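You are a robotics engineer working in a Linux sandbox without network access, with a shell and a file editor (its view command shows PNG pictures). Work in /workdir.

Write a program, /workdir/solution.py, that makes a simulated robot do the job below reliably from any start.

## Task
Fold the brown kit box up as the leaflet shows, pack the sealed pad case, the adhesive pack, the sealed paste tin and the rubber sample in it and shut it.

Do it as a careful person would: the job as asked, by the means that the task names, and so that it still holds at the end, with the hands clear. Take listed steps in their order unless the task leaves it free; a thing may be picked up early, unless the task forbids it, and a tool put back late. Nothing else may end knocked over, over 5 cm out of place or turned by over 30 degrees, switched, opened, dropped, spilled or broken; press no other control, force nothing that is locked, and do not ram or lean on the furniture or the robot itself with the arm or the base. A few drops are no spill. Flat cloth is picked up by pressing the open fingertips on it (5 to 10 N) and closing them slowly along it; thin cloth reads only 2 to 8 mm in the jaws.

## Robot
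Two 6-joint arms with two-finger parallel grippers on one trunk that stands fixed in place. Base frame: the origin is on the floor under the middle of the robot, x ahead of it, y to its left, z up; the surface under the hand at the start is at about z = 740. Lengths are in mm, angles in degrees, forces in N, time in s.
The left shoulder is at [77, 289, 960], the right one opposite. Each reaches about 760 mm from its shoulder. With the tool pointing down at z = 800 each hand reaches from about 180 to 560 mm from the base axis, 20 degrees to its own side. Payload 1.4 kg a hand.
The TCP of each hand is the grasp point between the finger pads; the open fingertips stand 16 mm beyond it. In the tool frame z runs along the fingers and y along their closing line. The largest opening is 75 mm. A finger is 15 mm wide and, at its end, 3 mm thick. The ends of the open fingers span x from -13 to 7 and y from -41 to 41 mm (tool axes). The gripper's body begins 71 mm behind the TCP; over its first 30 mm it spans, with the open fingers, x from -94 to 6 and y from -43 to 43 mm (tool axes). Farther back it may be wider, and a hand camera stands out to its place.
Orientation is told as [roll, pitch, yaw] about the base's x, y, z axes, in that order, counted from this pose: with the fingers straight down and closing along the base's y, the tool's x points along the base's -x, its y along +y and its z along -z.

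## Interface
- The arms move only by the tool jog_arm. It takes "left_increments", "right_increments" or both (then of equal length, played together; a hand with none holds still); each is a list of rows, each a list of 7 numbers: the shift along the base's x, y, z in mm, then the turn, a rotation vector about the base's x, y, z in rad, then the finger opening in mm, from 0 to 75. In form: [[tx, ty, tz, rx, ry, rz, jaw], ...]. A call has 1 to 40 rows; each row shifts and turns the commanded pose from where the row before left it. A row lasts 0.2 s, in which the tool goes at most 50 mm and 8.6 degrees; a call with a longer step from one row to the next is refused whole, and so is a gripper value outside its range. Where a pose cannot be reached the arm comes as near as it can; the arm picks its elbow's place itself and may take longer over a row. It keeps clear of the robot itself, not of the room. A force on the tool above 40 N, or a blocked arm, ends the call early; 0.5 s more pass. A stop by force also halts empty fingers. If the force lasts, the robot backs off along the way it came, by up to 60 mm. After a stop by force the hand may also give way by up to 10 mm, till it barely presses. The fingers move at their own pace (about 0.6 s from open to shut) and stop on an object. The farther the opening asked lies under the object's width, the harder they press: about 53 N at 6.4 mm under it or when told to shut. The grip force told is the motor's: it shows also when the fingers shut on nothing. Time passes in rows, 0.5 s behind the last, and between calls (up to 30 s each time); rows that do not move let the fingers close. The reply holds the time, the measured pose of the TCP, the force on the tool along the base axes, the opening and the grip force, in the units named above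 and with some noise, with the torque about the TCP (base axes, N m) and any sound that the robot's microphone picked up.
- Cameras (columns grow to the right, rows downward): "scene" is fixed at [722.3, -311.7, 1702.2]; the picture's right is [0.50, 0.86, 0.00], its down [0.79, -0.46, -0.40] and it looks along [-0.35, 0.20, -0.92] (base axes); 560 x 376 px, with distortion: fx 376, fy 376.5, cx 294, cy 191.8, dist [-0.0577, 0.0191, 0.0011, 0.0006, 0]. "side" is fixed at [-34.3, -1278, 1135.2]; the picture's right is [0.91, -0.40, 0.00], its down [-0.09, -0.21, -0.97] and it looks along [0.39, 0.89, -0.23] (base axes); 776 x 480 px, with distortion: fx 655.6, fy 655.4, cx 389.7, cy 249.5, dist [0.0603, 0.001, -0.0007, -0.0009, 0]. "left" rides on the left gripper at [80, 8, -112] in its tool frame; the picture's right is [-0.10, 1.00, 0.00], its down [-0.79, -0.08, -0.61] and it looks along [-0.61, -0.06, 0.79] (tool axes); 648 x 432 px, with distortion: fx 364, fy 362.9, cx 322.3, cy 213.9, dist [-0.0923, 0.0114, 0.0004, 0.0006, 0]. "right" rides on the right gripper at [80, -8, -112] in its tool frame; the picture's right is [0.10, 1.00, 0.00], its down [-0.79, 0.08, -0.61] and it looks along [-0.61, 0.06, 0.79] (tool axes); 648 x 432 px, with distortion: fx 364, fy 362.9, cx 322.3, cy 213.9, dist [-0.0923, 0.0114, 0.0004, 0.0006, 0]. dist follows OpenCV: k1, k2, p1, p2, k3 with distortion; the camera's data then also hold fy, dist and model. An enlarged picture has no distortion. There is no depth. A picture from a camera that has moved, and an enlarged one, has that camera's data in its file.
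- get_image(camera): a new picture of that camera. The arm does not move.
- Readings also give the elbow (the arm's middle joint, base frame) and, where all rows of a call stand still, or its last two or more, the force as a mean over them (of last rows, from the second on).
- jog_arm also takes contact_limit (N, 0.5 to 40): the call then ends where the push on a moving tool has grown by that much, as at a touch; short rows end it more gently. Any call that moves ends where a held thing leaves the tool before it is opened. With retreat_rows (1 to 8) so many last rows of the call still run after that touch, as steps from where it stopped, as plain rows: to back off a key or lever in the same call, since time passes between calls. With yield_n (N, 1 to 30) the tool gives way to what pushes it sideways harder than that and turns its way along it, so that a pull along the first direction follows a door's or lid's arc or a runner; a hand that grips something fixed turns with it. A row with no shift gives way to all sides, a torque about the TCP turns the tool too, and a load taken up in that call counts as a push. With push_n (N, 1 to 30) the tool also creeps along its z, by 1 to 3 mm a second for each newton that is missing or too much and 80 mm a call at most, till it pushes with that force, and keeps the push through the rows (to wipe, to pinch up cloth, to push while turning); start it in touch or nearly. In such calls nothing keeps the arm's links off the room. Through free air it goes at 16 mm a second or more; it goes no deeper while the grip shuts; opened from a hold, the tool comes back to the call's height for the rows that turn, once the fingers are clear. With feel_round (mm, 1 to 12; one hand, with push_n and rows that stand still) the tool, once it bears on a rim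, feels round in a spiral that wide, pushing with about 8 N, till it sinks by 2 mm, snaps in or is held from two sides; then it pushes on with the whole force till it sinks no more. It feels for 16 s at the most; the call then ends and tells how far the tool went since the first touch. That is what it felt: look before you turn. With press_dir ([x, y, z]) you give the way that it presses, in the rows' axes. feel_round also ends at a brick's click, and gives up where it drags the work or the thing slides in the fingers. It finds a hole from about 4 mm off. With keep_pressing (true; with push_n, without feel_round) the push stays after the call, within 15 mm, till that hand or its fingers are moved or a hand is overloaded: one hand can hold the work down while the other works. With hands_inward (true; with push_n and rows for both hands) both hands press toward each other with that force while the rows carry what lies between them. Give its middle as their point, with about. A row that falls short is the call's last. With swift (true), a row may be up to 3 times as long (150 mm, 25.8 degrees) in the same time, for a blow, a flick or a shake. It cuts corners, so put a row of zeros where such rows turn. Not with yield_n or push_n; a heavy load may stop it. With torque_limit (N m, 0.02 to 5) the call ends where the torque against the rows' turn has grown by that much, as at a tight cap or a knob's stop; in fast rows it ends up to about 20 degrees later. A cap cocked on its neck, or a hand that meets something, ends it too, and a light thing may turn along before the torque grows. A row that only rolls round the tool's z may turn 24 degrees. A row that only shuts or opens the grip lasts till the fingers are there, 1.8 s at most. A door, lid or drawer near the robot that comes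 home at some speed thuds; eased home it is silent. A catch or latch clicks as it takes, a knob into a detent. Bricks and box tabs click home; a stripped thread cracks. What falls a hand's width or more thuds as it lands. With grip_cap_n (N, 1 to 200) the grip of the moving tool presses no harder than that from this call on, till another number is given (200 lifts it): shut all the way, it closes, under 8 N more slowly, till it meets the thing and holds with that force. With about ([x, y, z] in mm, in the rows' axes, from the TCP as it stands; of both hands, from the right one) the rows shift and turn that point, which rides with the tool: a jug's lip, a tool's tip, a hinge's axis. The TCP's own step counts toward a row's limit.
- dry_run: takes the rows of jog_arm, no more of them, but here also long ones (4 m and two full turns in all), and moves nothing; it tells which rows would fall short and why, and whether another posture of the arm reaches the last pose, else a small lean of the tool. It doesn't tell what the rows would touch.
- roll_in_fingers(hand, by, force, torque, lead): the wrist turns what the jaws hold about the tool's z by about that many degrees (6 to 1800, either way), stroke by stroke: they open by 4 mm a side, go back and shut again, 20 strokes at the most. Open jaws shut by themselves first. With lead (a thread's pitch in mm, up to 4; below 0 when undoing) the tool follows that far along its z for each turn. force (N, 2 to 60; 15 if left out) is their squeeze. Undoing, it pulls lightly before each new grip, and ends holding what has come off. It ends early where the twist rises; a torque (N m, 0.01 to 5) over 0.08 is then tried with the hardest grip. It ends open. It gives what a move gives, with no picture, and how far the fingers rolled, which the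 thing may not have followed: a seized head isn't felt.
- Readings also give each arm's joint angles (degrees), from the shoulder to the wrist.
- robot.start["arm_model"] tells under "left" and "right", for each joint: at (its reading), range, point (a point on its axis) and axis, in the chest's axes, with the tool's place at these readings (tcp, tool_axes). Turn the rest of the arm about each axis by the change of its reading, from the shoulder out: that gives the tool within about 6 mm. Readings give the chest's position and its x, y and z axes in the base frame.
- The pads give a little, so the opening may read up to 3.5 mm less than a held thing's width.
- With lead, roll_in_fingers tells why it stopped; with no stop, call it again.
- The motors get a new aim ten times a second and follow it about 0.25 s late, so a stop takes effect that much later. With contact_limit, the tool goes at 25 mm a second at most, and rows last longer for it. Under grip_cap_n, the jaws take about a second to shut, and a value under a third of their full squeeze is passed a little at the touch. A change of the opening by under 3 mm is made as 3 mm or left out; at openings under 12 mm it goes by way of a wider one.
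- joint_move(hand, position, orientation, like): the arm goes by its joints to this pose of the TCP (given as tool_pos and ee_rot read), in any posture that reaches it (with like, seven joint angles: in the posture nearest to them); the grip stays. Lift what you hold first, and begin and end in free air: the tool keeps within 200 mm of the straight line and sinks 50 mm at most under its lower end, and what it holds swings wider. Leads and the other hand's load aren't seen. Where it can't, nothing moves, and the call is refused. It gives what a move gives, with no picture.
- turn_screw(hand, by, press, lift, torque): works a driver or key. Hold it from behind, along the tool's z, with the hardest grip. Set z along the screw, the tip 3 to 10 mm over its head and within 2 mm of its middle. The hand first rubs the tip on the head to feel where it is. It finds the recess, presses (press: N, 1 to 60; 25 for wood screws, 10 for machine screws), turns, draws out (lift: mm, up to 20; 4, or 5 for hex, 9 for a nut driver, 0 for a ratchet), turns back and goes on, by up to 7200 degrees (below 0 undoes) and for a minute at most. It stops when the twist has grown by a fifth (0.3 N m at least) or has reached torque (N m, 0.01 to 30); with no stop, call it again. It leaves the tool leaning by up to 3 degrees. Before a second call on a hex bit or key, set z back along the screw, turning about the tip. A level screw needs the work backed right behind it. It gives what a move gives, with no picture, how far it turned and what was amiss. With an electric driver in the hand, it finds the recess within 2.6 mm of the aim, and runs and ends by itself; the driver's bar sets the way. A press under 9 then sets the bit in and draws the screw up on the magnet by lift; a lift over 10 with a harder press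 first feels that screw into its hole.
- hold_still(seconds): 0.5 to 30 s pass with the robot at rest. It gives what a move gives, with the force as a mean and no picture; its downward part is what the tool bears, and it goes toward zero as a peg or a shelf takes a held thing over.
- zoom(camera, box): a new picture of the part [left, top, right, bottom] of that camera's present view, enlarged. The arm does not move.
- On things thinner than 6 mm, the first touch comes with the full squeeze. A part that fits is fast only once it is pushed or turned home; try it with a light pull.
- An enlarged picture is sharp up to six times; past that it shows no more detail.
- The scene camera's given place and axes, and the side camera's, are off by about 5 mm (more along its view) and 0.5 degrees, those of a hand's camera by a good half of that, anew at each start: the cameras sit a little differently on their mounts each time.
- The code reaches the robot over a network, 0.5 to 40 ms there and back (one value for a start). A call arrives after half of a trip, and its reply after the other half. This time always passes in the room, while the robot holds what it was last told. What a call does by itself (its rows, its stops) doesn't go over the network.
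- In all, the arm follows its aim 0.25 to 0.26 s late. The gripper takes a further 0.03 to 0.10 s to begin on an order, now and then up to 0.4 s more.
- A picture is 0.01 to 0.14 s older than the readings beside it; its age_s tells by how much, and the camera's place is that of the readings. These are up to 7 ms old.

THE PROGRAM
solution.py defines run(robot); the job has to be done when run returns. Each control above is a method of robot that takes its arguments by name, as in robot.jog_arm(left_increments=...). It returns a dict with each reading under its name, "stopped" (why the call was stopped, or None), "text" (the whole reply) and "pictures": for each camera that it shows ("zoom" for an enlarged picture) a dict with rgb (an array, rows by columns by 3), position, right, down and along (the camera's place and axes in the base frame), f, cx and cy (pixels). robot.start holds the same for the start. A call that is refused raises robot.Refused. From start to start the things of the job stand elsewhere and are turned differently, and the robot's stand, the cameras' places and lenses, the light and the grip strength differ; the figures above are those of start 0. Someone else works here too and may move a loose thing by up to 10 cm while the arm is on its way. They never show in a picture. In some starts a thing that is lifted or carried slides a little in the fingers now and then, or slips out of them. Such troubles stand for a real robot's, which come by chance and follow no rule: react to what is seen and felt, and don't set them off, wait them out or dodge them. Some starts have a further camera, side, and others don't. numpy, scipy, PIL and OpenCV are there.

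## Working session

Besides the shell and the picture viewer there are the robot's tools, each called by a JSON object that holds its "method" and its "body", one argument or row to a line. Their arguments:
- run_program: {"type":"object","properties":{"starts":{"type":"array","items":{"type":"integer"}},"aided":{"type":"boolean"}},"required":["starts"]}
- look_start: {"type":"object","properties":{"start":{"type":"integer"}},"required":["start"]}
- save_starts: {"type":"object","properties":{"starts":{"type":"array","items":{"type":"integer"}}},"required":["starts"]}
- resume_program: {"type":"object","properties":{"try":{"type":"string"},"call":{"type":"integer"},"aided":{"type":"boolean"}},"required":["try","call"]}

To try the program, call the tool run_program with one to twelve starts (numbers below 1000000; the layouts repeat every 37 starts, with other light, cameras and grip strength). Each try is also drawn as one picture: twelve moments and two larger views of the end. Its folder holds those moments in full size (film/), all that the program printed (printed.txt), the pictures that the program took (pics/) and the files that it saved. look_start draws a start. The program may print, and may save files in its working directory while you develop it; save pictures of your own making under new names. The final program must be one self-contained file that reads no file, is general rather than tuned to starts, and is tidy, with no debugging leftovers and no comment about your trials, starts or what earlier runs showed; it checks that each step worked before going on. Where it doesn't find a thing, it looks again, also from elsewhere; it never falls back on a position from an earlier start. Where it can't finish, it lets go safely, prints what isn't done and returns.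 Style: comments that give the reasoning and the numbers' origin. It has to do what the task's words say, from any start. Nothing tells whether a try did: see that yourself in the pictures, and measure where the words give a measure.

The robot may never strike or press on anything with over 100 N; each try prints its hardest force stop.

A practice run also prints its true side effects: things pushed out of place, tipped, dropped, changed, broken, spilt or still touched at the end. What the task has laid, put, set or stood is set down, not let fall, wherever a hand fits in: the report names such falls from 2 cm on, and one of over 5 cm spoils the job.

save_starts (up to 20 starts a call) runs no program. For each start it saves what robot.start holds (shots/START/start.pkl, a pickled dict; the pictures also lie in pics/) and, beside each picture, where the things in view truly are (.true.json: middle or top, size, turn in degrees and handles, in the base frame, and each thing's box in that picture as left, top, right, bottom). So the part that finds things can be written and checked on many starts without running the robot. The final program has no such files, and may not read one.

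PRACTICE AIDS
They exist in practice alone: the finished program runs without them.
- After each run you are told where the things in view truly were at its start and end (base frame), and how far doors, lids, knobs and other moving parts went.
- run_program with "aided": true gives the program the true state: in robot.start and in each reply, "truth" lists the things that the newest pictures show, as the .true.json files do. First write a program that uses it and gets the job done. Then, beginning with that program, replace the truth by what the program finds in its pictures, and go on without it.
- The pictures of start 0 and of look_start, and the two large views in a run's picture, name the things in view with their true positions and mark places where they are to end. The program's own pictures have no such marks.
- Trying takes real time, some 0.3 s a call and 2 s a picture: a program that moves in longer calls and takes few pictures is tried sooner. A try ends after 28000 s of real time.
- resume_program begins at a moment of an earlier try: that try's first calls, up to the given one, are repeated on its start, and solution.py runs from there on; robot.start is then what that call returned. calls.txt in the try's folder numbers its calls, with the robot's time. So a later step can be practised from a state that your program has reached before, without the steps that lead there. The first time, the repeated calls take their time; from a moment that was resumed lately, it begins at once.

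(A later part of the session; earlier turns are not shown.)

View /tmp/m.png

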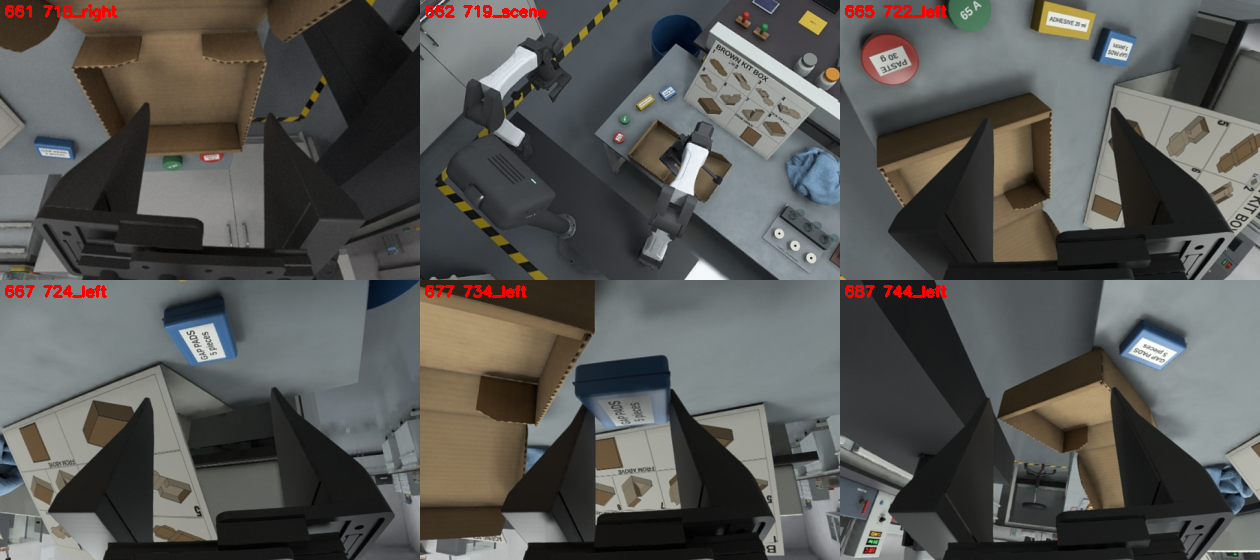

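```bash
cd /workdir; wc src/*.py; cat b3.sh; ls runs | tail -12; cat dev/lg.sh
```

```text
   181   1016   6091 src/1_kin.py
   100    607   4487 src/2_box.py
   180   1421   9751 src/3_plan.py
   279   2047  15858 src/4a_see.py
    95    693   5175 src/4b_things.py
   269   1533  13252 src/5_ctl.py
    83    526   4387 src/6_job.py
   352   2458  17757 src/7_pinch.py
   111    759   5631 src/8_ears.py
   245   1645  12404 src/9_front.py
   209   1308  10320 src/9b_lid.py
   304   1947  14635 src/9c_pack.py
    45    162   1552 src/9z_run.py
  2453  16122 121300 total
# b3.sh exp run:ck ...   embeds several checkpoints; the harness picks the one that matches the resumed moment
cd /workdir; cat src/[0-9]*.py dev/dbg2.py dev/$1.py > solution.py; shift
python3 - "$@" >> solution.py <<'P'
import zlib,base64,glob,sys
L=[base64.b64encode(zlib.compress(open(sorted(glob.glob('runs/%s*'%a.split(':')[0]),key=len)[0]+'/ck_%s.pkl'%a.split(':')[1],'rb').read())).decode() for a in sys.argv[1:]]
print('CK=%r'%(L or None))
P
python3 -c "import ast;ast.parse(open('solution.py').read())"
098_start21
098_start33
098_start4
099_start35
099_start36
100_start35
101_start37
101_start38
101_start54
101_start55
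101_start67
101_start72
# lg.sh run start [width]: compact log
sed 's/|.*=>/=>/; s/'"'"'//g; s/right/R/g; s/left/L/g; s/, /,/g' /workdir/runs/$1_start$2/log.txt | grep -v '^CK\|^ *look.*~' | cut -c1-${3:-130}
```

```bash
cd /workdir; cat src/9c_pack.py src/9z_run.py src/6_job.py
```

```text
# ---------------------------------------------------------------- packing

FLOOR = TABLE + CARD
# Wings, flap and back ears come down along the walls; this much of the floor (least and most u, v) stays free.
FREE = np.array([[-84, -81], [84, 72]])
CELLS = (40, -40), (-40, -40), (40, 29), (-40, 29)    # the hardest to reach first
SQUEEZE = 10.    # holds many times a thing's weight, and spares a light carton
CARRY = 72.    # clears the walls, which are 56 mm high
TILTS = 15, 25, 5, 35, -10, 42, -22, 48


def room_inside(box, thing):
    rim = box.local(thing.rim())[:, :2]
    return min((rim - FREE[0]).min(), (FREE[1] - rim).min())


def azimuth_of(hand, point):
    return atan(*(point - shoulder(hand))[1::-1])


def round_thing(thing, azimuth, tilt, jaw, up=0.):
    """The fingertips low on either side of a thing. The hand tilts only about the fingers' closing line."""
    R = tool(azimuth, tilt, azimuth)
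    height = thing.middle[2] - thing.size[2] / 2 + 4 + 6 * abs(sin(tilt)) + up
    return Key((thing.middle + 5 * R[:, 2]) * [1, 1, 0] + height * UP, R, jaw)


def pick_keys(thing, azimuth, tilt, width):
    wide = min(75, width + 26)
    over = round_thing(thing, azimuth, tilt, 75, 20)
    return [over._replace(p=over.p - 60 * over.R[:, 2])] + [round_thing(thing, azimuth, tilt, jaw, up) for jaw, up in
                                                            ((wide, 26), (wide, 0), (width, 0), (width, CARRY))]


def put_keys(thing, azimuth, tilt, width):
    keys = [round_thing(thing, azimuth, tilt, jaw, up) for jaw, up in ((width, CARRY), (width, 10), (width, -1), (width + 10, 0), (width + 10, CARRY))]
    keys[2] = keys[2]._replace(wrench=wrench_at(-2 * UP))
    return keys


def ways_round(hand, thing):
    """(cost, azimuth of the hand, the thing's turn in it, its width between the fingers). The shutting
    fingers turn a square thing that they meet a little askew."""
    ahead, (length, width, _) = azimuth_of(hand, thing.middle), thing.size
    if KINDS[thing.name].round:
        return [(abs(spin) / 45, ahead + spin, 0, width) for spin in (0, 30, -30, 60, -60, 90, -90, 110, -110)]
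    ways = [(thing.pose[2] - twist + skew, twist, length if twist % 180 else width, skew)
            for twist in (0, 90, 180, 270) for skew in (0, 12, -12, 24, -24)]
    return [(abs(wrap(azimuth - ahead)) / 45 + abs(skew) / 4 + 2 * (across > 50), azimuth, twist, across) for azimuth, twist, across, skew in ways
            if abs(wrap(azimuth - ahead)) < 115 and across + abs(skew) / 3 < 65]


def plan_put(room, box, hand, name, tilt, twist, width, spots):
    """The best of these (cost, x, y, height) for setting a thing down, as (thing there, azimuth)."""
    def margin_of(put, need):
        thing = put[0]
        margin = min([other.distance(thing.rim()).min() - 3 for other in room.things.values()] + [np.inf])
        if thing.middle[2] - thing.size[2] / 2 > TABLE + 1:
            margin = min(margin, room_inside(box, thing) - 3)
        return margin if margin < need else min(margin, room.margin(hand, put_keys(*put, tilt, width), (), need, room.parked(OTHER[hand]), box))

    options = []
    for cost, *place, foot in spots:
        ahead = azimuth_of(hand, np.array([*place, foot]))
        for azimuth in box.pose[2] + np.arange(0, 360, 22.5):
            spin = abs(wrap(azimuth - ahead))
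            if spin < (115 if foot > TABLE else 25):
                options.append((cost + spin / 60, (Thing(name, [*place, azimuth + twist], foot), azimuth)))
    return best(options, margin_of)


def free_cells(room, box):
    cells = [box.point(*cell, CARD) for cell in CELLS]
    return [(2 * i, *cell) for i, cell in enumerate(cells) if all(norm((thing.middle - cell)[:2]) > 38 for thing in room.things.values())]


def free_spots(room, box):
    """Places near the left arm and clear of everything, at which to take a thing anew. The bench ends 700 mm
    to the left of the rack."""
    spots = [np.array([x, y, TABLE]) for x in np.arange(room.bench.edge + 50, room.bench.back - 50, 40)
             for y in np.arange(room.bench.right + 680, box.pose[1] + 150, -35)]
    return [(abs(norm((spot - shoulder('left'))[:2]) - 440) / 30, *spot) for spot in spots
            if all(thing.distance(spot) > 50 for thing in room.things.values())]


def plan_carry(room, thing, spots):
    """The best (hand, tilt, width, azimuth at the thing, thing at its goal, azimuth there)."""
    def margin_of(way, need):
        hand, tilt, azimuth, twist, width = way
        pick = pick_keys(thing, azimuth, tilt, width)
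        margin = room.margin(hand, pick, (), need, room.parked(OTHER[hand]))
        if margin < need:
            return margin
        if (hand, tilt, twist) not in puts:
            puts[hand, tilt, twist] = plan_put(room, room.box, hand, thing.name, tilt, twist, width, spots)
        put, score = puts[hand, tilt, twist]
        if put is None:
            return -np.inf
        return min(margin, 8 + score / 2 - 4, room.margin(hand, [pick[-1], put_keys(*put, tilt, width)[0]], (), need, room.parked(OTHER[hand])))

    puts = {}
    way = best([(cost + abs(tilt - 15) / 12 + 2 * (hand == 'right'), (hand, tilt, *grip))
                for hand in HANDS for tilt in TILTS for cost, *grip in ways_round(hand, thing)], margin_of)[0]
    if way is not None:
        hand, tilt, azimuth, twist, width = way
        return hand, tilt, width, azimuth, *puts[hand, tilt, twist][0]
    return None


def plan_cells(room, box, floor, name):
    """Whether the left hand gets at every free cell."""
    def score_of(cell):
        return max(plan_put(room, box, 'left', 'paste tin', tilt, 0, 46, [(0, *cell[1:])])[1] - abs(tilt - 15) / 12 for tilt in (15, 30))

    score = 8.
    for cell in free_cells(room, box):
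        score = min(score, score_of(cell))
        if score <= floor:
            return None, floor
    return True, score


def view_of(rig, thing):
    """A hand and a pose from which its camera sees the whole thing, over the walls if it is in the box."""
    room, box, views = rig.room, rig.room.box, []
    rim = np.r_[thing.rim(1), thing.rim(-.5)]
    for hand in HANDS:
        arm, (place, axes) = rig.arms[hand], MOUNT[hand]
        for dx, dy, z, spin, tilt, side in rig.belief.random.uniform([-200, -150, 70, -110, 0, 0], [100, 150, 240, 110, 40, 360], (700, 6)):
            p = thing.middle + [dx, dy, z]
            key = Key(p, tool(azimuth_of(hand, p) + spin, tilt, side), 75)
            eye = key.p + key.R @ place
            if in_sight((np.r_[rim, 1.6 * rim - .6 * thing.middle] - eye) @ key.R @ axes).all():
                at_brim = box.local(rim + (eye - rim) * ((TABLE + 56 - rim[:, 2:]) / (eye[2] - rim[:, 2:])))
                hidden = (np.abs(at_brim[:, :2] + [0, 3]) > [88, 80]).any(1).mean() * (room_inside(box, thing) > -30)
                q, slack = link_angles(hand, key.p, key.R, arm.cal)
                if slack > 15 and (q > Q_LOW + 8).all() and (q < Q_HIGH - 8).all():
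                    views.append((norm(eye - thing.middle) + 2000 * hidden + np.abs(q - arm.goal).max() + 60 * (hand == 'right'), hand, key))
    for _, hand, key in sorted(views, key=lambda view: view[0]):
        if room.margin(hand, [key], need=15, other=room.parked(OTHER[hand])) > 15:
            return hand, key
    return None, None


def locate(rig, name):
    """Looks where the thing should be, then with the scene camera, then all over the bench and the box."""
    def seen_from(hand, key):
        if key is None:
            return False
        rig.park(OTHER[hand])
        rig.travel(hand, key, 1)
        picture = rig.picture(hand)
        rig.glance(picture)
        return name in spot(rig, picture, [name])

    room = rig.room
    if name in room.things and seen_from(*view_of(rig, room.things[name])):
        return room.things[name]
    for hand in HANDS:
        rig.park(hand)
    rig.look('scene')
    if name in spot(rig, rig.picture('scene')):
        seen_from(*view_of(rig, room.things[name]))
        return room.things[name]
    places = [room.box.point(*cell, 0)[:2] for cell in CELLS]
    places += [(room.bench.edge + x, room.box.pose[1] + y) for y in (170, 320, 470) for x in (70, 220, 370)]
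    for place in places:
        if seen_from(*view_of(rig, Thing(name, [*place, 0]))):
            return room.things[name]
    raise Trouble(f'the {name} is not to be seen')


def carry(rig, thing, sure, hand, tilt, width, azimuth, goal, goal_azimuth):
    """Takes the thing and sets it down at its goal. Returns where it should be now. A wall may hide it from
    the hand that comes for it, which goes on only if it is `sure` of the place."""
    room, arm = rig.room, rig.arms[hand]

    def check():
        if abs(arm.gap + 1 - width) > 6:
            raise Stopped(f'the {thing.name} is not in the fingers')

    rig.park(OTHER[hand])
    room.things[thing.name] = thing
    rig.travel(hand, pick_keys(thing, azimuth, tilt, width)[0], 1)
    picture = rig.picture(hand)
    if not spot(rig, picture, [thing.name]) and not sure:
        return thing
    seen = room.things.pop(thing.name)
    twist = 0 if KINDS[thing.name].round else wrap(2 * (seen.pose[2] - thing.pose[2])) / 2
    if norm(seen.middle - thing.middle) > 15 or abs(twist) > 12:
        return seen
    pick, planned, there = pick_keys(seen, azimuth + twist, tilt, width), room.box, seen
    try:
        rig.move(hand, pick[1:2], 16, rest=1)
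        rig.move(hand, pick[2:3], 8, rest=1)
        rig.settle(hand)
        arm.jaw = 0
        rig.move(hand, [pick[3]._replace(jaw=0)], rest=6, grip_cap_n=SQUEEZE)
        check()
        rig.move(hand, [pick[4]._replace(jaw=0)])
        check()
        there = Thing(thing.name, (seen.pose + goal.pose) / 2)
        rig.move(hand, [put_keys(goal, goal_azimuth, tilt, width)[0]._replace(jaw=0)], 16, rest=1)
        check()
        rig.belief.moved(2)
        rig.glance(rig.picture(hand))
        there = goal
        if room_inside(planned, goal) > -30:
            there = Thing(thing.name, [*room.box.point(*planned.local(goal.middle))[:2], goal.pose[2]], FLOOR)
        put = put_keys(there, goal_azimuth, tilt, width)
        rig.move(hand, [put[1]._replace(jaw=0)], 8, rest=1)
        rig.settle(hand, 1.5)
        rig.move(hand, [put[2]._replace(jaw=0)], 3, rest=2)
        arm.jaw = put[3].jaw
        rig.move(hand, put[3:4], rest=3)
        rig.move(hand, put[4:], 10)
    except Stopped as stop:
        print('Backing off.', stop)
        set_down(rig, hand, width)
    return there


def set_down(rig, hand, width):
    """Lowers what the hand may still hold until it stands, and only then lets go."""
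    arm = rig.arms[hand]
    p, R = arm.key()[:2]
    if arm.jaw == 0 and arm.gap > 10:
        with suppress(Stopped):
            rig.move(hand, [Key(p * [1, 1, 0] + (TABLE + 8) * UP, R, 0)], 5, contact_limit=6)
    rig.escape(hand, min(75, width + 10))


def draw_keys(thing, tilt, way):
    """The fingertips press on a thing's top and draw it along the bench. They go toward its near end, but
    stay 5 mm behind the middle of its width, or it would tip over."""
    azimuth, (length, width, height), heading = azimuth_of('left', thing.middle), thing.size, way / norm(way)
    R, pull = tool(azimuth, tilt, azimuth), wrench_at(2 * heading - 5 * UP)
    p = thing.middle + thing.axes @ [cos(azimuth - thing.pose[2]) * (width - length) / 2, 0, height / 2] - 5 * heading - 6 * R[:, 0]
    return [Key(p - 70 * R[:, 2], R, 6), Key(p + 8 * UP, R, 6), Key(p, R, 6, wrench_at(-5 * UP)), Key(p, R, 6, pull),
            Key(p + way, R, 6, pull), Key(p + way + 8 * UP, R, 6), Key(p + way + 60 * UP, R, 6)]


def draw_near(rig, thing):
    """For a thing that lies too far off, or too close to something else, for the fingers to get round it."""
    def margin_of(draw, need):
        swept = thing.rim() + np.linspace(.2, 1, 5)[:, None, None] * draw[1]
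        gaps = [other.distance(swept) for other in room.things.values()] + list(room.box.distances(swept).values())
        return min(np.min(gaps) - 3, 3 * (np.min(gaps, 0)[-1].min() - 20), swept[..., 0].min() - room.bench.edge - 20,
                   room.bench.right + 690 - swept[..., 1].max(), room.margin('left', draw_keys(thing, *draw), (), need, room.parked('right')))

    room = rig.room
    ways = [length * np.array([*heading, 0]) for heading in COMPASS for length in (50, 80, 110, 140)]
    draw = best([(abs(norm((thing.middle + way - shoulder('left'))[:2]) - 460) / 20 + tilt / 20, (tilt, way))
                 for tilt in (15, 30, 42, 50, 56) for way in ways if way[0] < 1], margin_of)[0]
    if draw is None:
        raise Trouble(f'the {thing.name} is out of reach')
    rig.park('right')
    rig.travel('left', draw_keys(thing, *draw)[0], 1)
    spot(rig, rig.picture('left'), [thing.name])
    seen = room.things.get(thing.name, thing)
    if norm(seen.middle - thing.middle) > 15:
        return seen
    keys = draw_keys(seen, *draw)
    rig.move('left', keys[1:2], rest=1)
    rig.settle('left')
    rig.move('left', keys[2:], 5)
    return Thing(thing.name, seen.pose + draw[1])


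def put_aside(rig):
    """Carries one of the things that lie closest to the blank farther off."""
    room = rig.room
    for name in [thing.name for thing in sorted(room.outside(), key=lambda thing: thing.middle[1])]:
        thing = locate(rig, name)
        del room.things[name]
        plan = plan_carry(room, thing, [spot for spot in free_spots(room, room.box) if spot[2] > thing.middle[1] + 40])
        room.things[name] = carry(rig, thing, True, *plan) if plan else thing
        if plan:
            return


def pack_thing(rig, name):
    """Straight into the box if that can be done, with the box slid nearer if need be; else to a better place first."""
    room, before = rig.room, np.zeros(3)
    for _ in range(8):
        thing = locate(rig, name)
        if room_inside(room.box, thing) > 0:
            return
        del room.things[name]
        plan = plan_carry(room, thing, free_cells(room, room.box)) or plan_carry(room, thing, free_spots(room, room.box))
        room.things[name] = carry(rig, thing, norm(thing.middle - before) < 8, *plan) if plan else draw_near(rig, thing)
        before = thing.middle
    raise Trouble(f'the {name} does not get into the box')


def pack(rig):
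    """Each thing that is packed leaves more room to slide the box toward the left hand."""
    spot(rig, rig.picture('scene'), [name for name in KINDS if name not in rig.room.things])
    for name in KINDS:
        with suppress(NoRoom):
            make_room(rig, plan_cells, 'packing')
        pack_thing(rig, name)


# ---------------------------------------------------------------- the job

STEPS = (('find the blank', survey), ('raise the side walls', raise_sides), ('fold the ears in', fold_ears),
         ('roll the front wall over', fold_front), ('fold the wings and the flap', fold_wings),
         ('raise the lid', raise_lid), ('pack the four things', pack), ('shut the lid', shut_lid))


def clear_hands(rig):
    for hand in HANDS:
        with suppress(Trouble, rig.robot.Refused):
            if rig.arms[hand].jaw < 75 or rig.arms[hand].wrench.any():
                rig.escape(hand)
    for hand in HANDS:
        with suppress(Trouble, rig.robot.Refused):
            rig.park(hand)


def attempt(rig, step):
    """Each step starts from what it sees, so one that went wrong can be begun again. Returns the last trouble."""
    trouble = None
    for _ in range(4):
        try:
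            if isinstance(trouble, NoRoom):
                put_aside(rig)
            return step(rig)
        except (Trouble, rig.robot.Refused) as error:
            print('Beginning the step anew:', error)
            trouble = error
            clear_hands(rig)
            rig.belief.moved(10)
            rig.look('scene')
    return trouble


def run(robot):
    rig = Rig(robot)
    for i, (_, step) in enumerate(STEPS):
        trouble = attempt(rig, step)
        if trouble:
            print(f'Stopped: {trouble}. Not done:', ', '.join(name for name, _ in STEPS[i:]))
            return
    clear_hands(rig)
    print('The box is folded, packed and shut.')


# ---------------------------------------------------------------- finding the blank

def view_key(room, hand, point, spin=0, tilt=0, side=0):
    """A pose over `point`, turned against the arm's plane as asked. If there is no room for that, the
    hand comes toward its shoulder and looks out from there."""
    toward = (shoulder(hand) - point) * [1, 1, 0]
    azimuth = atan(-toward[1], -toward[0])
    for share in np.arange(0, 1, .05):
        key = Key(point + toward * share / 2, tool(0, 40 * share, azimuth) @ DOWN @ tool(azimuth + spin, tilt, azimuth + side), 75)
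        if room.margin(hand, [key]) > 10:
            return key
    return None


def inspect(rig, hand, *names, sure=2.):
    """Looks from where most is learnt, until these creases are known to `sure` degrees."""
    room, belief, arm = rig.room, rig.belief, rig.arms[hand]
    rig.believe()
    for _ in range(4):
        middle = np.mean([room.box.crease(name)[0] for name in names] or [room.box.origin], 0) * [1, 1, 0] + TABLE * UP
        views = []
        for dx, dy, z, spin, tilt, side in belief.random.uniform([-120, -120, 75, -100, 0, 0], [80, 120, 190, 100, 40, 360], (90, 6)):
            p = middle + [dx, dy, z]
            key = Key(p, tool(atan(*(p - shoulder(hand))[1::-1]) + spin, tilt, side), 75)
            q, slack = link_angles(hand, key.p, key.R, arm.cal)
            if slack > 15 and (q > Q_LOW + 8).all() and (q < Q_HIGH - 8).all():
                views.append((belief.doubt_after(hand, key) + np.abs(q - arm.goal).max() / 120, key))
        for _, key in sorted(views, key=lambda view: view[0]):
            if room.margin(hand, [key], need=15) > 15 and rig.route(hand, key)[0] > 0:
                rig.travel(hand, key, 1)
                if rig.look(hand) and all(rig.belief.doubt(name) < sure for name in names):
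                    return
                break
        belief = rig.belief
    raise Trouble(f'cannot make out the box ({", ".join(names)})')


def spot(rig, picture, names=KINDS):
    """Notes where the things in this picture lie, and returns their names. Where one lies, the leaflet does not stand."""
    found, room = set(), rig.room
    for name in names:
        thing = find_thing(picture, *rig.belief.camera(picture), name)
        if thing is not None:
            if np.abs(room.box.local(thing.middle)).max() < 85:    # it stands on the box's floor
                thing = find_thing(picture, *rig.belief.camera(picture), name, TABLE + CARD) or thing
            room.things[name] = thing
            behind = thing.rim()[thing.rim()[:, 0] > room.bench.back - 5, 1].min(initial=np.inf)
            room.bench = room.bench._replace(end=np.clip(behind - 15, room.bench.right + 510, room.bench.end))
            found.add(name)
    return found


def survey(rig):
    """Finds the blank, and calibrates each arm on it: six views that turn every wrist joint both ways."""
    room, belief = rig.room, rig.belief
    pictures = [rig.picture(camera, rig.robot.start['pictures'][camera]) for camera in ('scene', 'right')]
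    belief.search(pictures, 230, 56)
    for picture in pictures:
        belief.update(picture)
    rig.believe()
    room.bench = find_bench([(picture, *belief.camera(picture)) for picture in pictures], room.box)
    for hand in ('right', 'left'):
        rig.park(OTHER[hand])
        seen = 0
        for spin, tilt, side, v, z in ((0, 0, 0, 0, 150), (70, 20, 60, 20, 130), (30, 30, 0, -20, 120),
                                       (-30, 25, -70, 0, 130), (-75, 15, -40, 20, 110), (0, 20, 80, 30, 100)):
            key = view_key(room, hand, room.box.point(-50, v + 20 * SIDE[hand], z), spin, tilt, side)
            if key is not None:
                rig.travel(hand, key, 2)
                pictures.append(rig.picture(hand))
                seen += rig.look(hand, pictures[-1]) is not None
        if seen < 4:
            raise Trouble(f'the {hand} camera did not find the blank')
    rig.travel('left', view_key(room, 'left', room.box.origin + [-60, 270, 200]), 1)
    close = spot(rig, rig.picture('left'))
    rig.park('left')
    pictures.append(rig.picture('scene'))
    rig.look('scene', pictures[-1])
    spot(rig, pictures[-1], set(KINDS) - close)
    room.bench = room.bench._replace(**dict(zip(('edge', 'back'), find_bench(
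        [(picture, *rig.belief.camera(picture)) for picture in pictures], room.box))))
```

```bash
cd /workdir; cat src/1_kin.py src/2_box.py src/3_plan.py
```

```text
"""Folds the kit box, packs the four things in it and shuts it.

Lengths are in mm, angles in degrees, forces in N, moments in N mm.
"""
from collections import namedtuple
from contextlib import contextmanager, suppress
from copy import deepcopy
from itertools import product

import cv2
import numpy as np
from scipy.optimize import least_squares
from scipy.spatial.transform import Rotation

HANDS = ('left', 'right')
SIDE = {'left': 1, 'right': -1}
OTHER = {'left': 'right', 'right': 'left'}
TABLE = 740.
EX, EY, UP = np.eye(3)


class Trouble(Exception):
    """A step that cannot be done or did not work."""


class Stopped(Trouble):
    """A move was ended early."""


class NoRoom(Trouble):
    """Wherever the box is slid, the hands do not fit."""


# ---------------------------------------------------------------- geometry

def sin(a):
    return np.sin(np.radians(a))


def cos(a):
    return np.cos(np.radians(a))


def atan(y, x):
    return np.degrees(np.arctan2(y, x))


def wrap(a):
    return (a + 180) % 360 - 180


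def dot(a, b):
    return np.einsum('...i,...i->...', a, b)


def norm(v):
    return np.sqrt(dot(v, v))


def cross(a, b):
    return a[..., [1, 2, 0]] * b[..., [2, 0, 1]] - a[..., [2, 0, 1]] * b[..., [1, 2, 0]]


def turn(vector):
    """Rotation matrix of a rotation vector given in degrees."""
    return Rotation.from_rotvec(vector, degrees=True).as_matrix()


def turn_of(R):
    return Rotation.from_matrix(R).as_rotvec(degrees=True)


DOWN = np.diag([-1., 1., -1.])    # tool axes at roll = pitch = yaw = 0


def tool(yaw, tilt=0., toward=0.):
    """Tool axes with the fingers leaning by `tilt` so that they point toward that azimuth."""
    return turn(tilt * np.array([sin(toward), -cos(toward), 0])) @ turn(yaw * UP) @ DOWN


# ---------------------------------------------------------------- the arms
# Link sizes follow from robot.start["arm_model"]. All poses below are those of the point
# between the fingertips, 16 mm beyond the TCP.

TIP = np.array([0, 0, 16.])
WRIST = np.array([-44, 0, -182.4])
UPPER, FORE, LINK, CRANK = 264., 252.2, 74., 13.77
Q_LOW = np.array([-148, -88, CRANK + 4, -88, -88, -118])
Q_HIGH = np.array([148, 118, 175, 88, 88, 118])


def shoulder(hand):
    return np.array([60, 300. * SIDE[hand], 960])


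def ik(hand, p, R):
    """Joint angles for poses, and how much reach is left."""
    w = p + R @ WRIST - shoulder(hand)
    az = atan(w[..., 1], w[..., 0])
    e = np.stack([cos(az), sin(az), 0 * az], -1)
    z = R[..., 2]
    pitch = atan(dot(z, e), z[..., 2]) % 360
    r, h = dot(w, e) - 20 - LINK * sin(pitch), w[..., 2] - LINK * cos(pitch)
    bend = np.degrees(np.arccos(np.clip((r * r + h * h - UPPER ** 2 - FORE ** 2) / (2 * UPPER * FORE), -1, 1)))
    j2 = atan(r, h) - atan(FORE * sin(bend), UPPER + FORE * cos(bend))
    j5 = np.degrees(np.arcsin(np.clip(dot(z, cross(UP, e)), -1, 1)))
    x0 = e * cos(pitch)[..., None] - UP * sin(pitch)[..., None]
    j6 = atan(dot(R[..., 0], cross(z, x0)), dot(R[..., 0], x0))
    q = np.stack([-SIDE[hand] * az, j2, bend + CRANK, pitch - j2 - bend - CRANK, j5, j6], -1)
    return q, UPPER + FORE - np.hypot(r, h)


def fk(hand, q):
    """Pose for joint angles, with a point on each joint's axis and that axis."""
    j1, j2, j3, j4, j5, j6 = np.moveaxis(np.asarray(q)[..., None], -2, 0)
    e = cos(j1) * EX - SIDE[hand] * sin(j1) * EY
    n = cross(UP, e)

    def along(a):
        return e * sin(a) + UP * cos(a)

    base = shoulder(hand) + 0 * e
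    elbow = base + 20 * e + UPPER * along(j2)
    fourth = elbow + FORE * along(j2 + j3 - CRANK)
    wrist = fourth + LINK * along(j2 + j3 + j4)
    z = along(j2 + j3 + j4) * cos(j5) + n * sin(j5)
    x0 = along(j2 + j3 + j4 + 90)
    x = x0 * cos(j6) + cross(z, x0) * sin(j6)
    R = np.stack([x, cross(z, x), z], -1)
    points = np.stack([base, base + 20 * e, elbow, fourth, wrist, wrist], -2)
    axes = np.stack([0 * e - SIDE[hand] * UP, n, n, n, -x0, z], -2)
    return wrist - R @ WRIST, R, points, axes


# The joints are springs with dry friction and some play (N m/rad and degrees, from comparing
# commands, readings and pictures).
STIFF = np.array([80, 80, 80, 10, 10, 10.])
DRAG_UP = np.array([.28, 1.3, .6, .7, .72, .58])
DRAG_DOWN = np.array([.3, 1.2, 1.2, .72, .72, .72])
LASH = np.array([.17, .09, .04, .07, .1, .12])
SAG = np.array([0, .04, .07, .1, .1, 0])        # degrees per N m of gravity
DROOP = np.array([0, 0, 0, .1, .1, .4])         # play that gravity takes up
MASS = np.array([0, 1.2, 1., .45, .4, .65])

# What differs from start to start, with its spread: the joints' zeros (6), the camera's place and
# turn on its mount (3 + 3), the arm's place and turn on the trunk (3 + 3).
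CAL_SPREAD = np.r_[.6, .6, .6, 3.5, 3.5, 3.5, 3, 3, 3, .3, .3, .3, 14, 8, 8, .7, 1, .3]


def sag(hand, q):
    """How far gravity bends the links past the motors' readings."""
    p, R, P, A = fk(hand, q)
    centres = np.concatenate([P[..., :1, :], (P[..., 1:4, :] + P[..., 2:5, :]) / 2,
                              (P[..., 4, :] + 20 * R[..., 2])[..., None, :], (p + R @ [-40, 0, -96])[..., None, :]], -2)
    outboard = np.triu(np.ones((6, 6))) * MASS
    lever = outboard @ centres - outboard.sum(1)[:, None] * P
    torque = 9.81e-3 * (lever[..., 0] * A[..., 1] - lever[..., 1] * A[..., 0])
    return SAG * torque + DROOP * np.tanh(torque / .05)


def play(lag):
    return -LASH * np.clip(lag / [.25, 1, .6, .6, .6, .5], -1, 1)


def true_pose(hand, q, cal):
    p, R = fk(hand, q + cal[:6])[:2]
    foot, B = shoulder(hand) - 40 * UP, turn(cal[15:])
    return foot + (p - foot) @ B.T + cal[12:15], B @ R


def link_angles(hand, p, R, cal):
    foot, B = shoulder(hand) - 40 * UP, turn(cal[15:])
    q, slack = ik(hand, foot + (p - cal[12:15] - foot) @ B, B.T @ R)
    return q - cal[:6], slack


def give(hand, q, wrench):
    """How far past q the joints must be aimed for the tip to exert this force and moment."""
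    p, _, P, A = fk(hand, q)
    moment = cross(p[..., None, :] - P, wrench[..., None, :3]) + wrench[..., None, 3:]
    return np.degrees(dot(A, moment) / 1000 / STIFF)


# ---------------------------------------------------------------- the box
# Box frame: origin on the table under the floor's middle, u across the blank (away from the robot),
# v along it toward the front wall. The outline was measured in pictures of the flat blank.

Panel = namedtuple('Panel', 'parent pivot axis outline')
CARD = 3.


def make_panels():
    def both(half):
        return half + [(-u, v) for u, v in half[::-1]]

    panels = {
        'floor': (None, (0, 0), (1, 0), both([(91.5, -86.5), (91.5, 86.5)])),
        'front': ('floor', (0, 86.5), (1, 0), both([(92.7, 86.5), (92.7, 139.5)])),
        'top': ('front', (0, 139.5), (1, 0), both([(88.9, 139.5), (88.5, 146.3)])),
        'inner': ('top', (0, 146.3), (1, 0),
                  both([(88.5, 146.3), (85.7, 196.7), (67.5, 196.7), (65.7, 199.5), (35, 199.5), (33.2, 196.7)])),
        'back': ('floor', (0, -86.5), (-1, 0), both([(91.7, -139.8), (91.7, -86.5)])),
        'lid': ('back', (0, -139.8), (-1, 0), both([(88, -302.8), (88, -139.8)])),
        'flap': ('lid', (0, -302.8), (-1, 0), both([(70.6, -347.8), (82.2, -302.8)])),
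    }
    wall = [(91.5, -83.5), (144.3, -83.5), (144.3, 83.5), (91.5, 83.5)]
    ear = [(94.8, 83.3), (142.5, 83.3), (142.5, 122.7), (132.4, 142.7), (94.8, 142.7)]
    wing = [(88, -296.3), (131.8, -279), (131.8, -195.5), (123.5, -178), (114.3, -163.5), (105, -154),
            (96, -147.5), (88, -146.5)]
    for name, s in (('near', -1), ('far', 1)):
        def mirrored(outline, t=1):
            return [(s * u, t * v) for u, v in outline][::s * t]

        panels[name] = ('floor', (s * 91.5, 0), (0, -s), mirrored(wall))
        panels[name + ' front ear'] = (name, (s * 118.6, 83.3), (1, 0), mirrored(ear))
        panels[name + ' back ear'] = (name, (s * 118.6, -83.3), (-1, 0), mirrored(ear, -1))
        panels[name + ' wing'] = ('lid', (s * 87, -237), (0, -s), mirrored(wing))
    return {name: Panel(parent, np.array([*pivot, CARD / 2]), np.array([*axis, 0.]), np.array(outline, float))
            for name, (parent, pivot, axis, outline) in panels.items()}


PANELS = make_panels()
HINGES = list(PANELS)[1:]
SLOTS = [np.array([(s * 32, 77.4), (s * 32, 82), (s * 68.7, 82), (s * 68.7, 77.4)][::s]) for s in (1, -1)]


def half_planes(outline):
    hull = cv2.convexHull(outline.astype(np.float32))[:, 0].astype(float)
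    edge = np.roll(hull, -1, 0) - hull
    normal = np.c_[edge[:, 1], -edge[:, 0]] / norm(edge)[:, None]
    return normal, dot(normal, hull)


BOUNDS = {name: half_planes(panel.outline) for name, panel in PANELS.items()}


class Box:
    """Where the box is (x, y, yaw), how far each crease is folded, and how far it is tipped over its front edge."""

    def __init__(self, pose, angles=None, tilt=0.):
        self.pose, self.tilt = np.array(pose, float), tilt
        self.angles = dict.fromkeys(HINGES, 0.) | (angles or {})
        level = turn(self.pose[2] * UP)
        self.axes = level @ turn(-tilt * EX) if tilt else level
        self.origin = np.array([*self.pose[:2], TABLE]) + 88 * (level - self.axes)[:, 1]

    def point(self, *uvz):
        return self.origin + self.axes @ uvz

    def local(self, points):
        return (points - self.origin) @ self.axes

    def folded(self, angles):
        return Box(self.pose, self.angles | angles, self.tilt)

    def frames(self):
        """For each panel the turn and shift that take its points from the flat blank to the base frame."""
        frames = {'floor': (self.axes, self.origin)}
        for name in HINGES:
            parent, pivot, axis, _ = PANELS[name]
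            Rp, tp = frames[parent]
            R = Rp @ turn(np.asarray(self.angles[name], float)[..., None] * axis)
            frames[name] = R, tp + Rp @ pivot - R @ pivot
        return frames

    def crease(self, name):
        """Middle of a crease, and its axis."""
        parent, pivot, axis, _ = PANELS[name]
        R, t = self.frames()[parent]
        return t + R @ pivot, R @ axis

    def distances(self, points):
        """For each panel, how far the points (poses x points x 3) are from it, at least."""
        out = {}
        for name, (R, t) in self.frames().items():
            flat = (points - t[..., None, :]) @ R
            normal, offset = BOUNDS[name]
            beside = (flat[..., :2] @ normal.T - offset).max(-1)
            above = np.abs(flat[..., 2] - CARD / 2) - CARD / 2
            out[name] = np.hypot(np.maximum(beside, 0), np.maximum(above, 0))
        return out


# ---------------------------------------------------------------- room for the arms

# A key pose of a hand: tip, tool axes, finger opening, and the force and moment that it exerts.
# `folds` names the creases that this move changes, with their angles at this key.
Key = namedtuple('Key', 'p R jaw wrench folds', defaults=(np.zeros(6), {}))


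def wrench_at(force, lever=np.zeros(3)):
    return np.r_[force, cross(lever, force)]


def finger_balls():
    """A finger is a flat wedge: straight on the camera's side, sloping at 45 degrees on the other."""
    balls = []
    for depth in (1.3, 6, 11, 16, 22, 28, 35, 43, 52, 64):
        r = np.interp(depth, [0, 28, 52, 64], [2.5, 7.5, 18, 24]) / 2
        back = np.interp(depth, [0, 28, 52, 64], [-7, -33, -57, -88]) + 1.4 * r
        balls += [(x, r, -depth, r) for x in np.linspace(back, 6 - r, int((6 - r - back) / max(1.6 * r, 7)) + 2)]
    return np.array(balls)


FINGER = finger_balls()
FINGERS = 2 * len(FINGER)
PALM = np.array([(x, y, -91, 14) for x in (-6, -31, -56, -81) for y in (-31, 0, 31)]
                + [(-44, 0, z, 30) for z in (-121, -151, -182, -196)]
                + [(82, 0, -131, 22), (50, 0, -134, 10), (20, 0, -134, 10)])
RADII = np.r_[FINGER[:, 3], FINGER[:, 3], PALM[:, 3], 34, 34, 34, 36, 36, np.full(8, 36)]


def arm_balls(hand, q, jaw):
    """Centres of the balls that fill the fingers, the hand and the forearm; and the joints' points."""
    p, R, P, A = fk(hand, q)
    finger = FINGER[:, :3] + jaw[:, None, None] / 2 * EY
    own = np.concatenate([finger, finger * [1, -1, 1], np.broadcast_to(PALM[:, :3], (len(q), len(PALM), 3))], 1)
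    links = [P[:, 4] - 30 * A[:, 4], P[:, 4] - 58 * A[:, 4], (P[:, 4] + P[:, 3]) / 2 - 45 * A[:, 4],
             P[:, 3] - 12 * A[:, 3], P[:, 3] + 12 * A[:, 3]]
    links += [P[:, 3] + (P[:, 2] - P[:, 3]) * t for t in np.linspace(.12, 1, 8)]
    return np.concatenate([p[:, None] + own @ np.swapaxes(R, 1, 2), np.stack(links, 1)], 1), P


# The robot's own guard is coarser than that: it keeps the two wrists' joints 150 mm apart, and the
# arms 42 mm ahead of the platform under the trunk (both found with dry_run).
GUARD_RADII = np.r_[72, 72, np.full(6, 53), 50]


def guard_balls(balls, P):
    fore = [P[:, 3] + (P[:, 2] - P[:, 3]) * t for t in np.linspace(.2, 1, 6)]
    return np.stack([P[:, 4], P[:, 3], *fore, balls[:, FINGERS + 16]], 1)


def platform_gap(balls):
    out = np.stack([balls[..., 0] - 192, np.abs(balls[..., 1]) - 424, np.abs(balls[..., 2] - 825) - 45], -1)
    return norm(np.maximum(out, 0)) + np.minimum(out.max(-1), 0) - RADII


def beyond(gap, wanted):
    """The room past what is wanted. Less than that counts as a tight fit, down to -4 for no gap at all."""
    return min(gap, 0) + max(gap - wanted, 4 * (max(gap, 0) / wanted - 1))


def between(keys, step, step_turn, step_force=np.inf):
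    """The keys with poses put in between, as one Key of arrays. The first key is left out."""
    p, R, jaw, wrench = (np.array([key[i] for key in keys], float) for i in range(4))
    spin = turn_of(R[1:] @ np.swapaxes(R[:-1], 1, 2))
    counts = np.ceil(np.max([norm(np.diff(p, axis=0)) / step, norm(spin) / step_turn,
                             norm(np.diff(wrench[:, :3], axis=0)) / step_force], 0) + 1e-6).astype(int)
    i = np.repeat(np.arange(len(counts)), counts)
    t = np.concatenate([np.arange(1, n + 1) / n for n in counts])

    def blend(values):
        return (values[i].T * (1 - t) + values[i + 1].T * t).T

    names = {name for key in keys for name in key.folds}
    folds = {name: blend(np.array([key.folds.get(name, np.nan) for key in keys])) for name in names}
    return Key(blend(p), turn(spin[i] * t[:, None]) @ R[i], blend(jaw), blend(wrench), folds)


# The x of the bench's front edge and of the leaflet's foot, the y beyond which the tube rack stands,
# and the y at which the leaflet ends.
Bench = namedtuple('Bench', 'edge back right end')


class Room:
    """What is known of the bench, and how well a move fits in it."""

    def __init__(self, arms):
        self.arms = arms
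        self.box = self.bench = None
        self.things = {}
        self.why = {}

    def parked(self, hand):
        return self.arms[hand].shape(PARK[hand])

    def outside(self):
        return [thing for thing in self.things.values() if np.abs(self.box.local(thing.middle)).max() > 85]

    def clutter_gap(self, balls):
        """The leaflet leans back from its foot and is 330 mm tall; the rack is 135 mm tall."""
        x, y, z = np.moveaxis(balls - TABLE * UP, -1, 0)
        leaflet = np.max([(self.bench.back - x) * cos(12) + z * sin(12), z - 330, y - self.bench.end], 0)
        rack = np.maximum(y - self.bench.right, z - 135)
        gap = np.minimum(leaflet, rack)
        for thing in self.things.values():
            gap = np.minimum(gap, thing.distance(balls))
        return gap - RADII

    def margin(self, hand, keys, touch=(), need=-np.inf, other=None, box=None):
        """The least room (mm; a joint's degree counts as 2) along the keys. The fingers may touch the
        panels named. The check stops as soon as the room is under `need`."""
        arm, path = self.arms[hand], between([keys[0], *keys], 15, 12)
        q, slack = link_angles(hand, path.p, path.R, arm.cal)
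        aim = q + give(hand, q + arm.cal[:6], path.wrench)
        return self.margin_of_joints(hand, q, aim, path, touch, need, other, box, slack)

    def margin_of_joints(self, hand, q, aim, path, touch=(), need=-np.inf, other=None, box=None, slack=np.inf):
        arm, box = self.arms[hand], box or self.box
        both = np.concatenate([q, aim])
        why = self.why = {'reach': np.min(slack) - 4, 'joints': 2 * np.minimum(both - Q_LOW, Q_HIGH - both).min() - 5}
        if min(why.values()) < need:
            return min(why.values())
        aimed, P = arm_balls(hand, aim, path.jaw)
        why['platform'] = beyond(platform_gap(aimed).min() + 2, 10)
        why['strain'] = 112 - norm(fk(hand, aim)[0] - fk(hand, q)[0]).max()    # more counts as a blocked arm
        balls = arm.placed(arm_balls(hand, q + arm.cal[:6], path.jaw)[0])
        height = balls[..., 2] - RADII - TABLE
        why['table'] = height[:, FINGERS:].min() - 6
        why['clutter'] = self.clutter_gap(balls).min()
        if min(why.values()) < need:
            return min(why.values())
        other_balls, other_guard = other or self.arms[OTHER[hand]].shape()
        apart = norm(guard_balls(aimed, P)[:, None, :, None] - other_guard[:, None]) - GUARD_RADII[:, None] - GUARD_RADII
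        why['guard'] = beyond(apart.min(), 20)    # the aim also leads by the joints' friction
        near = norm(other_balls - balls.mean((0, 1))) < norm(balls - balls.mean((0, 1))).max() + 60
        if near.any():
            radii = np.broadcast_to(RADII, near.shape)[near]
            why['arm'] = (norm(balls[:, ::2, None] - other_balls[near]) - RADII[::2, None] - radii).min() - 10
        folds = {name: np.where(np.isnan(a), box.angles[name], a) for name, a in path.folds.items()}
        for name, distance in box.folded(folds).distances(balls).items():
            gap = distance - RADII
            why[name] = gap[:, FINGERS:].min() - 4 if name in touch else min(gap[:, FINGERS:].min() - 4, 2 * gap.min() - 4)
        return min(why.values())

    def places(self):
        """(cost, pose) to which the box could be slid: well on the bench, clear of leaflet and rack, and as far
        to the left as the things there allow, or part of that way. Fingers need room between walls and things."""
        def leftmost(x, yaw):
            apart = (things[:, None] - rims[rims[:, 1] > 0] @ turn(yaw * UP).T).reshape(-1, 3)
            return min(apart[np.abs(apart[:, 0] - x) < 10, 1].min(initial=np.inf) - 5, self.bench.right + 500)

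        frames, now = Box([0, 0, 0], self.box.angles).frames(), self.box.pose
        rims = [MARK_PLACE[MARK_PANEL == i] @ R.T + t for i, (R, t) in enumerate(frames.values())]
        rims = np.concatenate(rims + [[(u, 136, 0) for u in range(-130, 131, 13)]])
        things = np.concatenate([thing.rim() for thing in self.outside()] + [np.full((1, 3), 1e4)])
        overlap = max(now[1] - leftmost(*now[::2]), 0)
        for yaw in [yaw for yaw in (0, -12, 10, -24) if abs(yaw - now[2]) > 3] + [now[2]]:
            rim = rims @ turn(yaw * UP).T
            nearest, farthest = max(self.bench.edge + 50 - 70 * min(sin(yaw), 0), 320), self.bench.back - 6 - rim[:, 0].max()
            right = self.bench.right - 10 - rim[:, 1].min()
            for x in np.linspace(nearest, farthest, max(int(farthest - nearest) // 20 + 2, 0)):
                lefts = [leftmost(*on_way) for on_way in np.linspace(now[::2], [x, yaw], 9)]
                for y in {min(max(y, right), lefts[-1]) for y in np.arange(lefts[-1], right - 50, -50)}:
                    if y > right - 15 and min(y, now[1]) <= min(lefts) + overlap + 3:
                        pose = np.array([x, y, yaw])
                        yield norm((pose - now) * [1, 1, 2]) / 50 + abs(yaw) / 6 + max(right - y, 0) / 4, pose


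def best(options, margin_of, floor=-np.inf, enough=8.):
    """Of (cost, choice) the choice with most room less its cost, and that score, if it is over `floor`.
    Room beyond `enough` is no gain; the model is a little stout, so 4 mm less than none will do."""
    chosen, score = None, floor
    for cost, choice in sorted(options, key=lambda option: option[0]):
        if enough - cost <= score:
            break
        margin = margin_of(choice, max(min(score + cost, (score + cost) / 4), -4))
        if margin > -4 and min(margin, 4 * margin, enough) - cost > score:
            chosen, score = choice, min(margin, 4 * margin, enough) - cost
    return chosen, score
```

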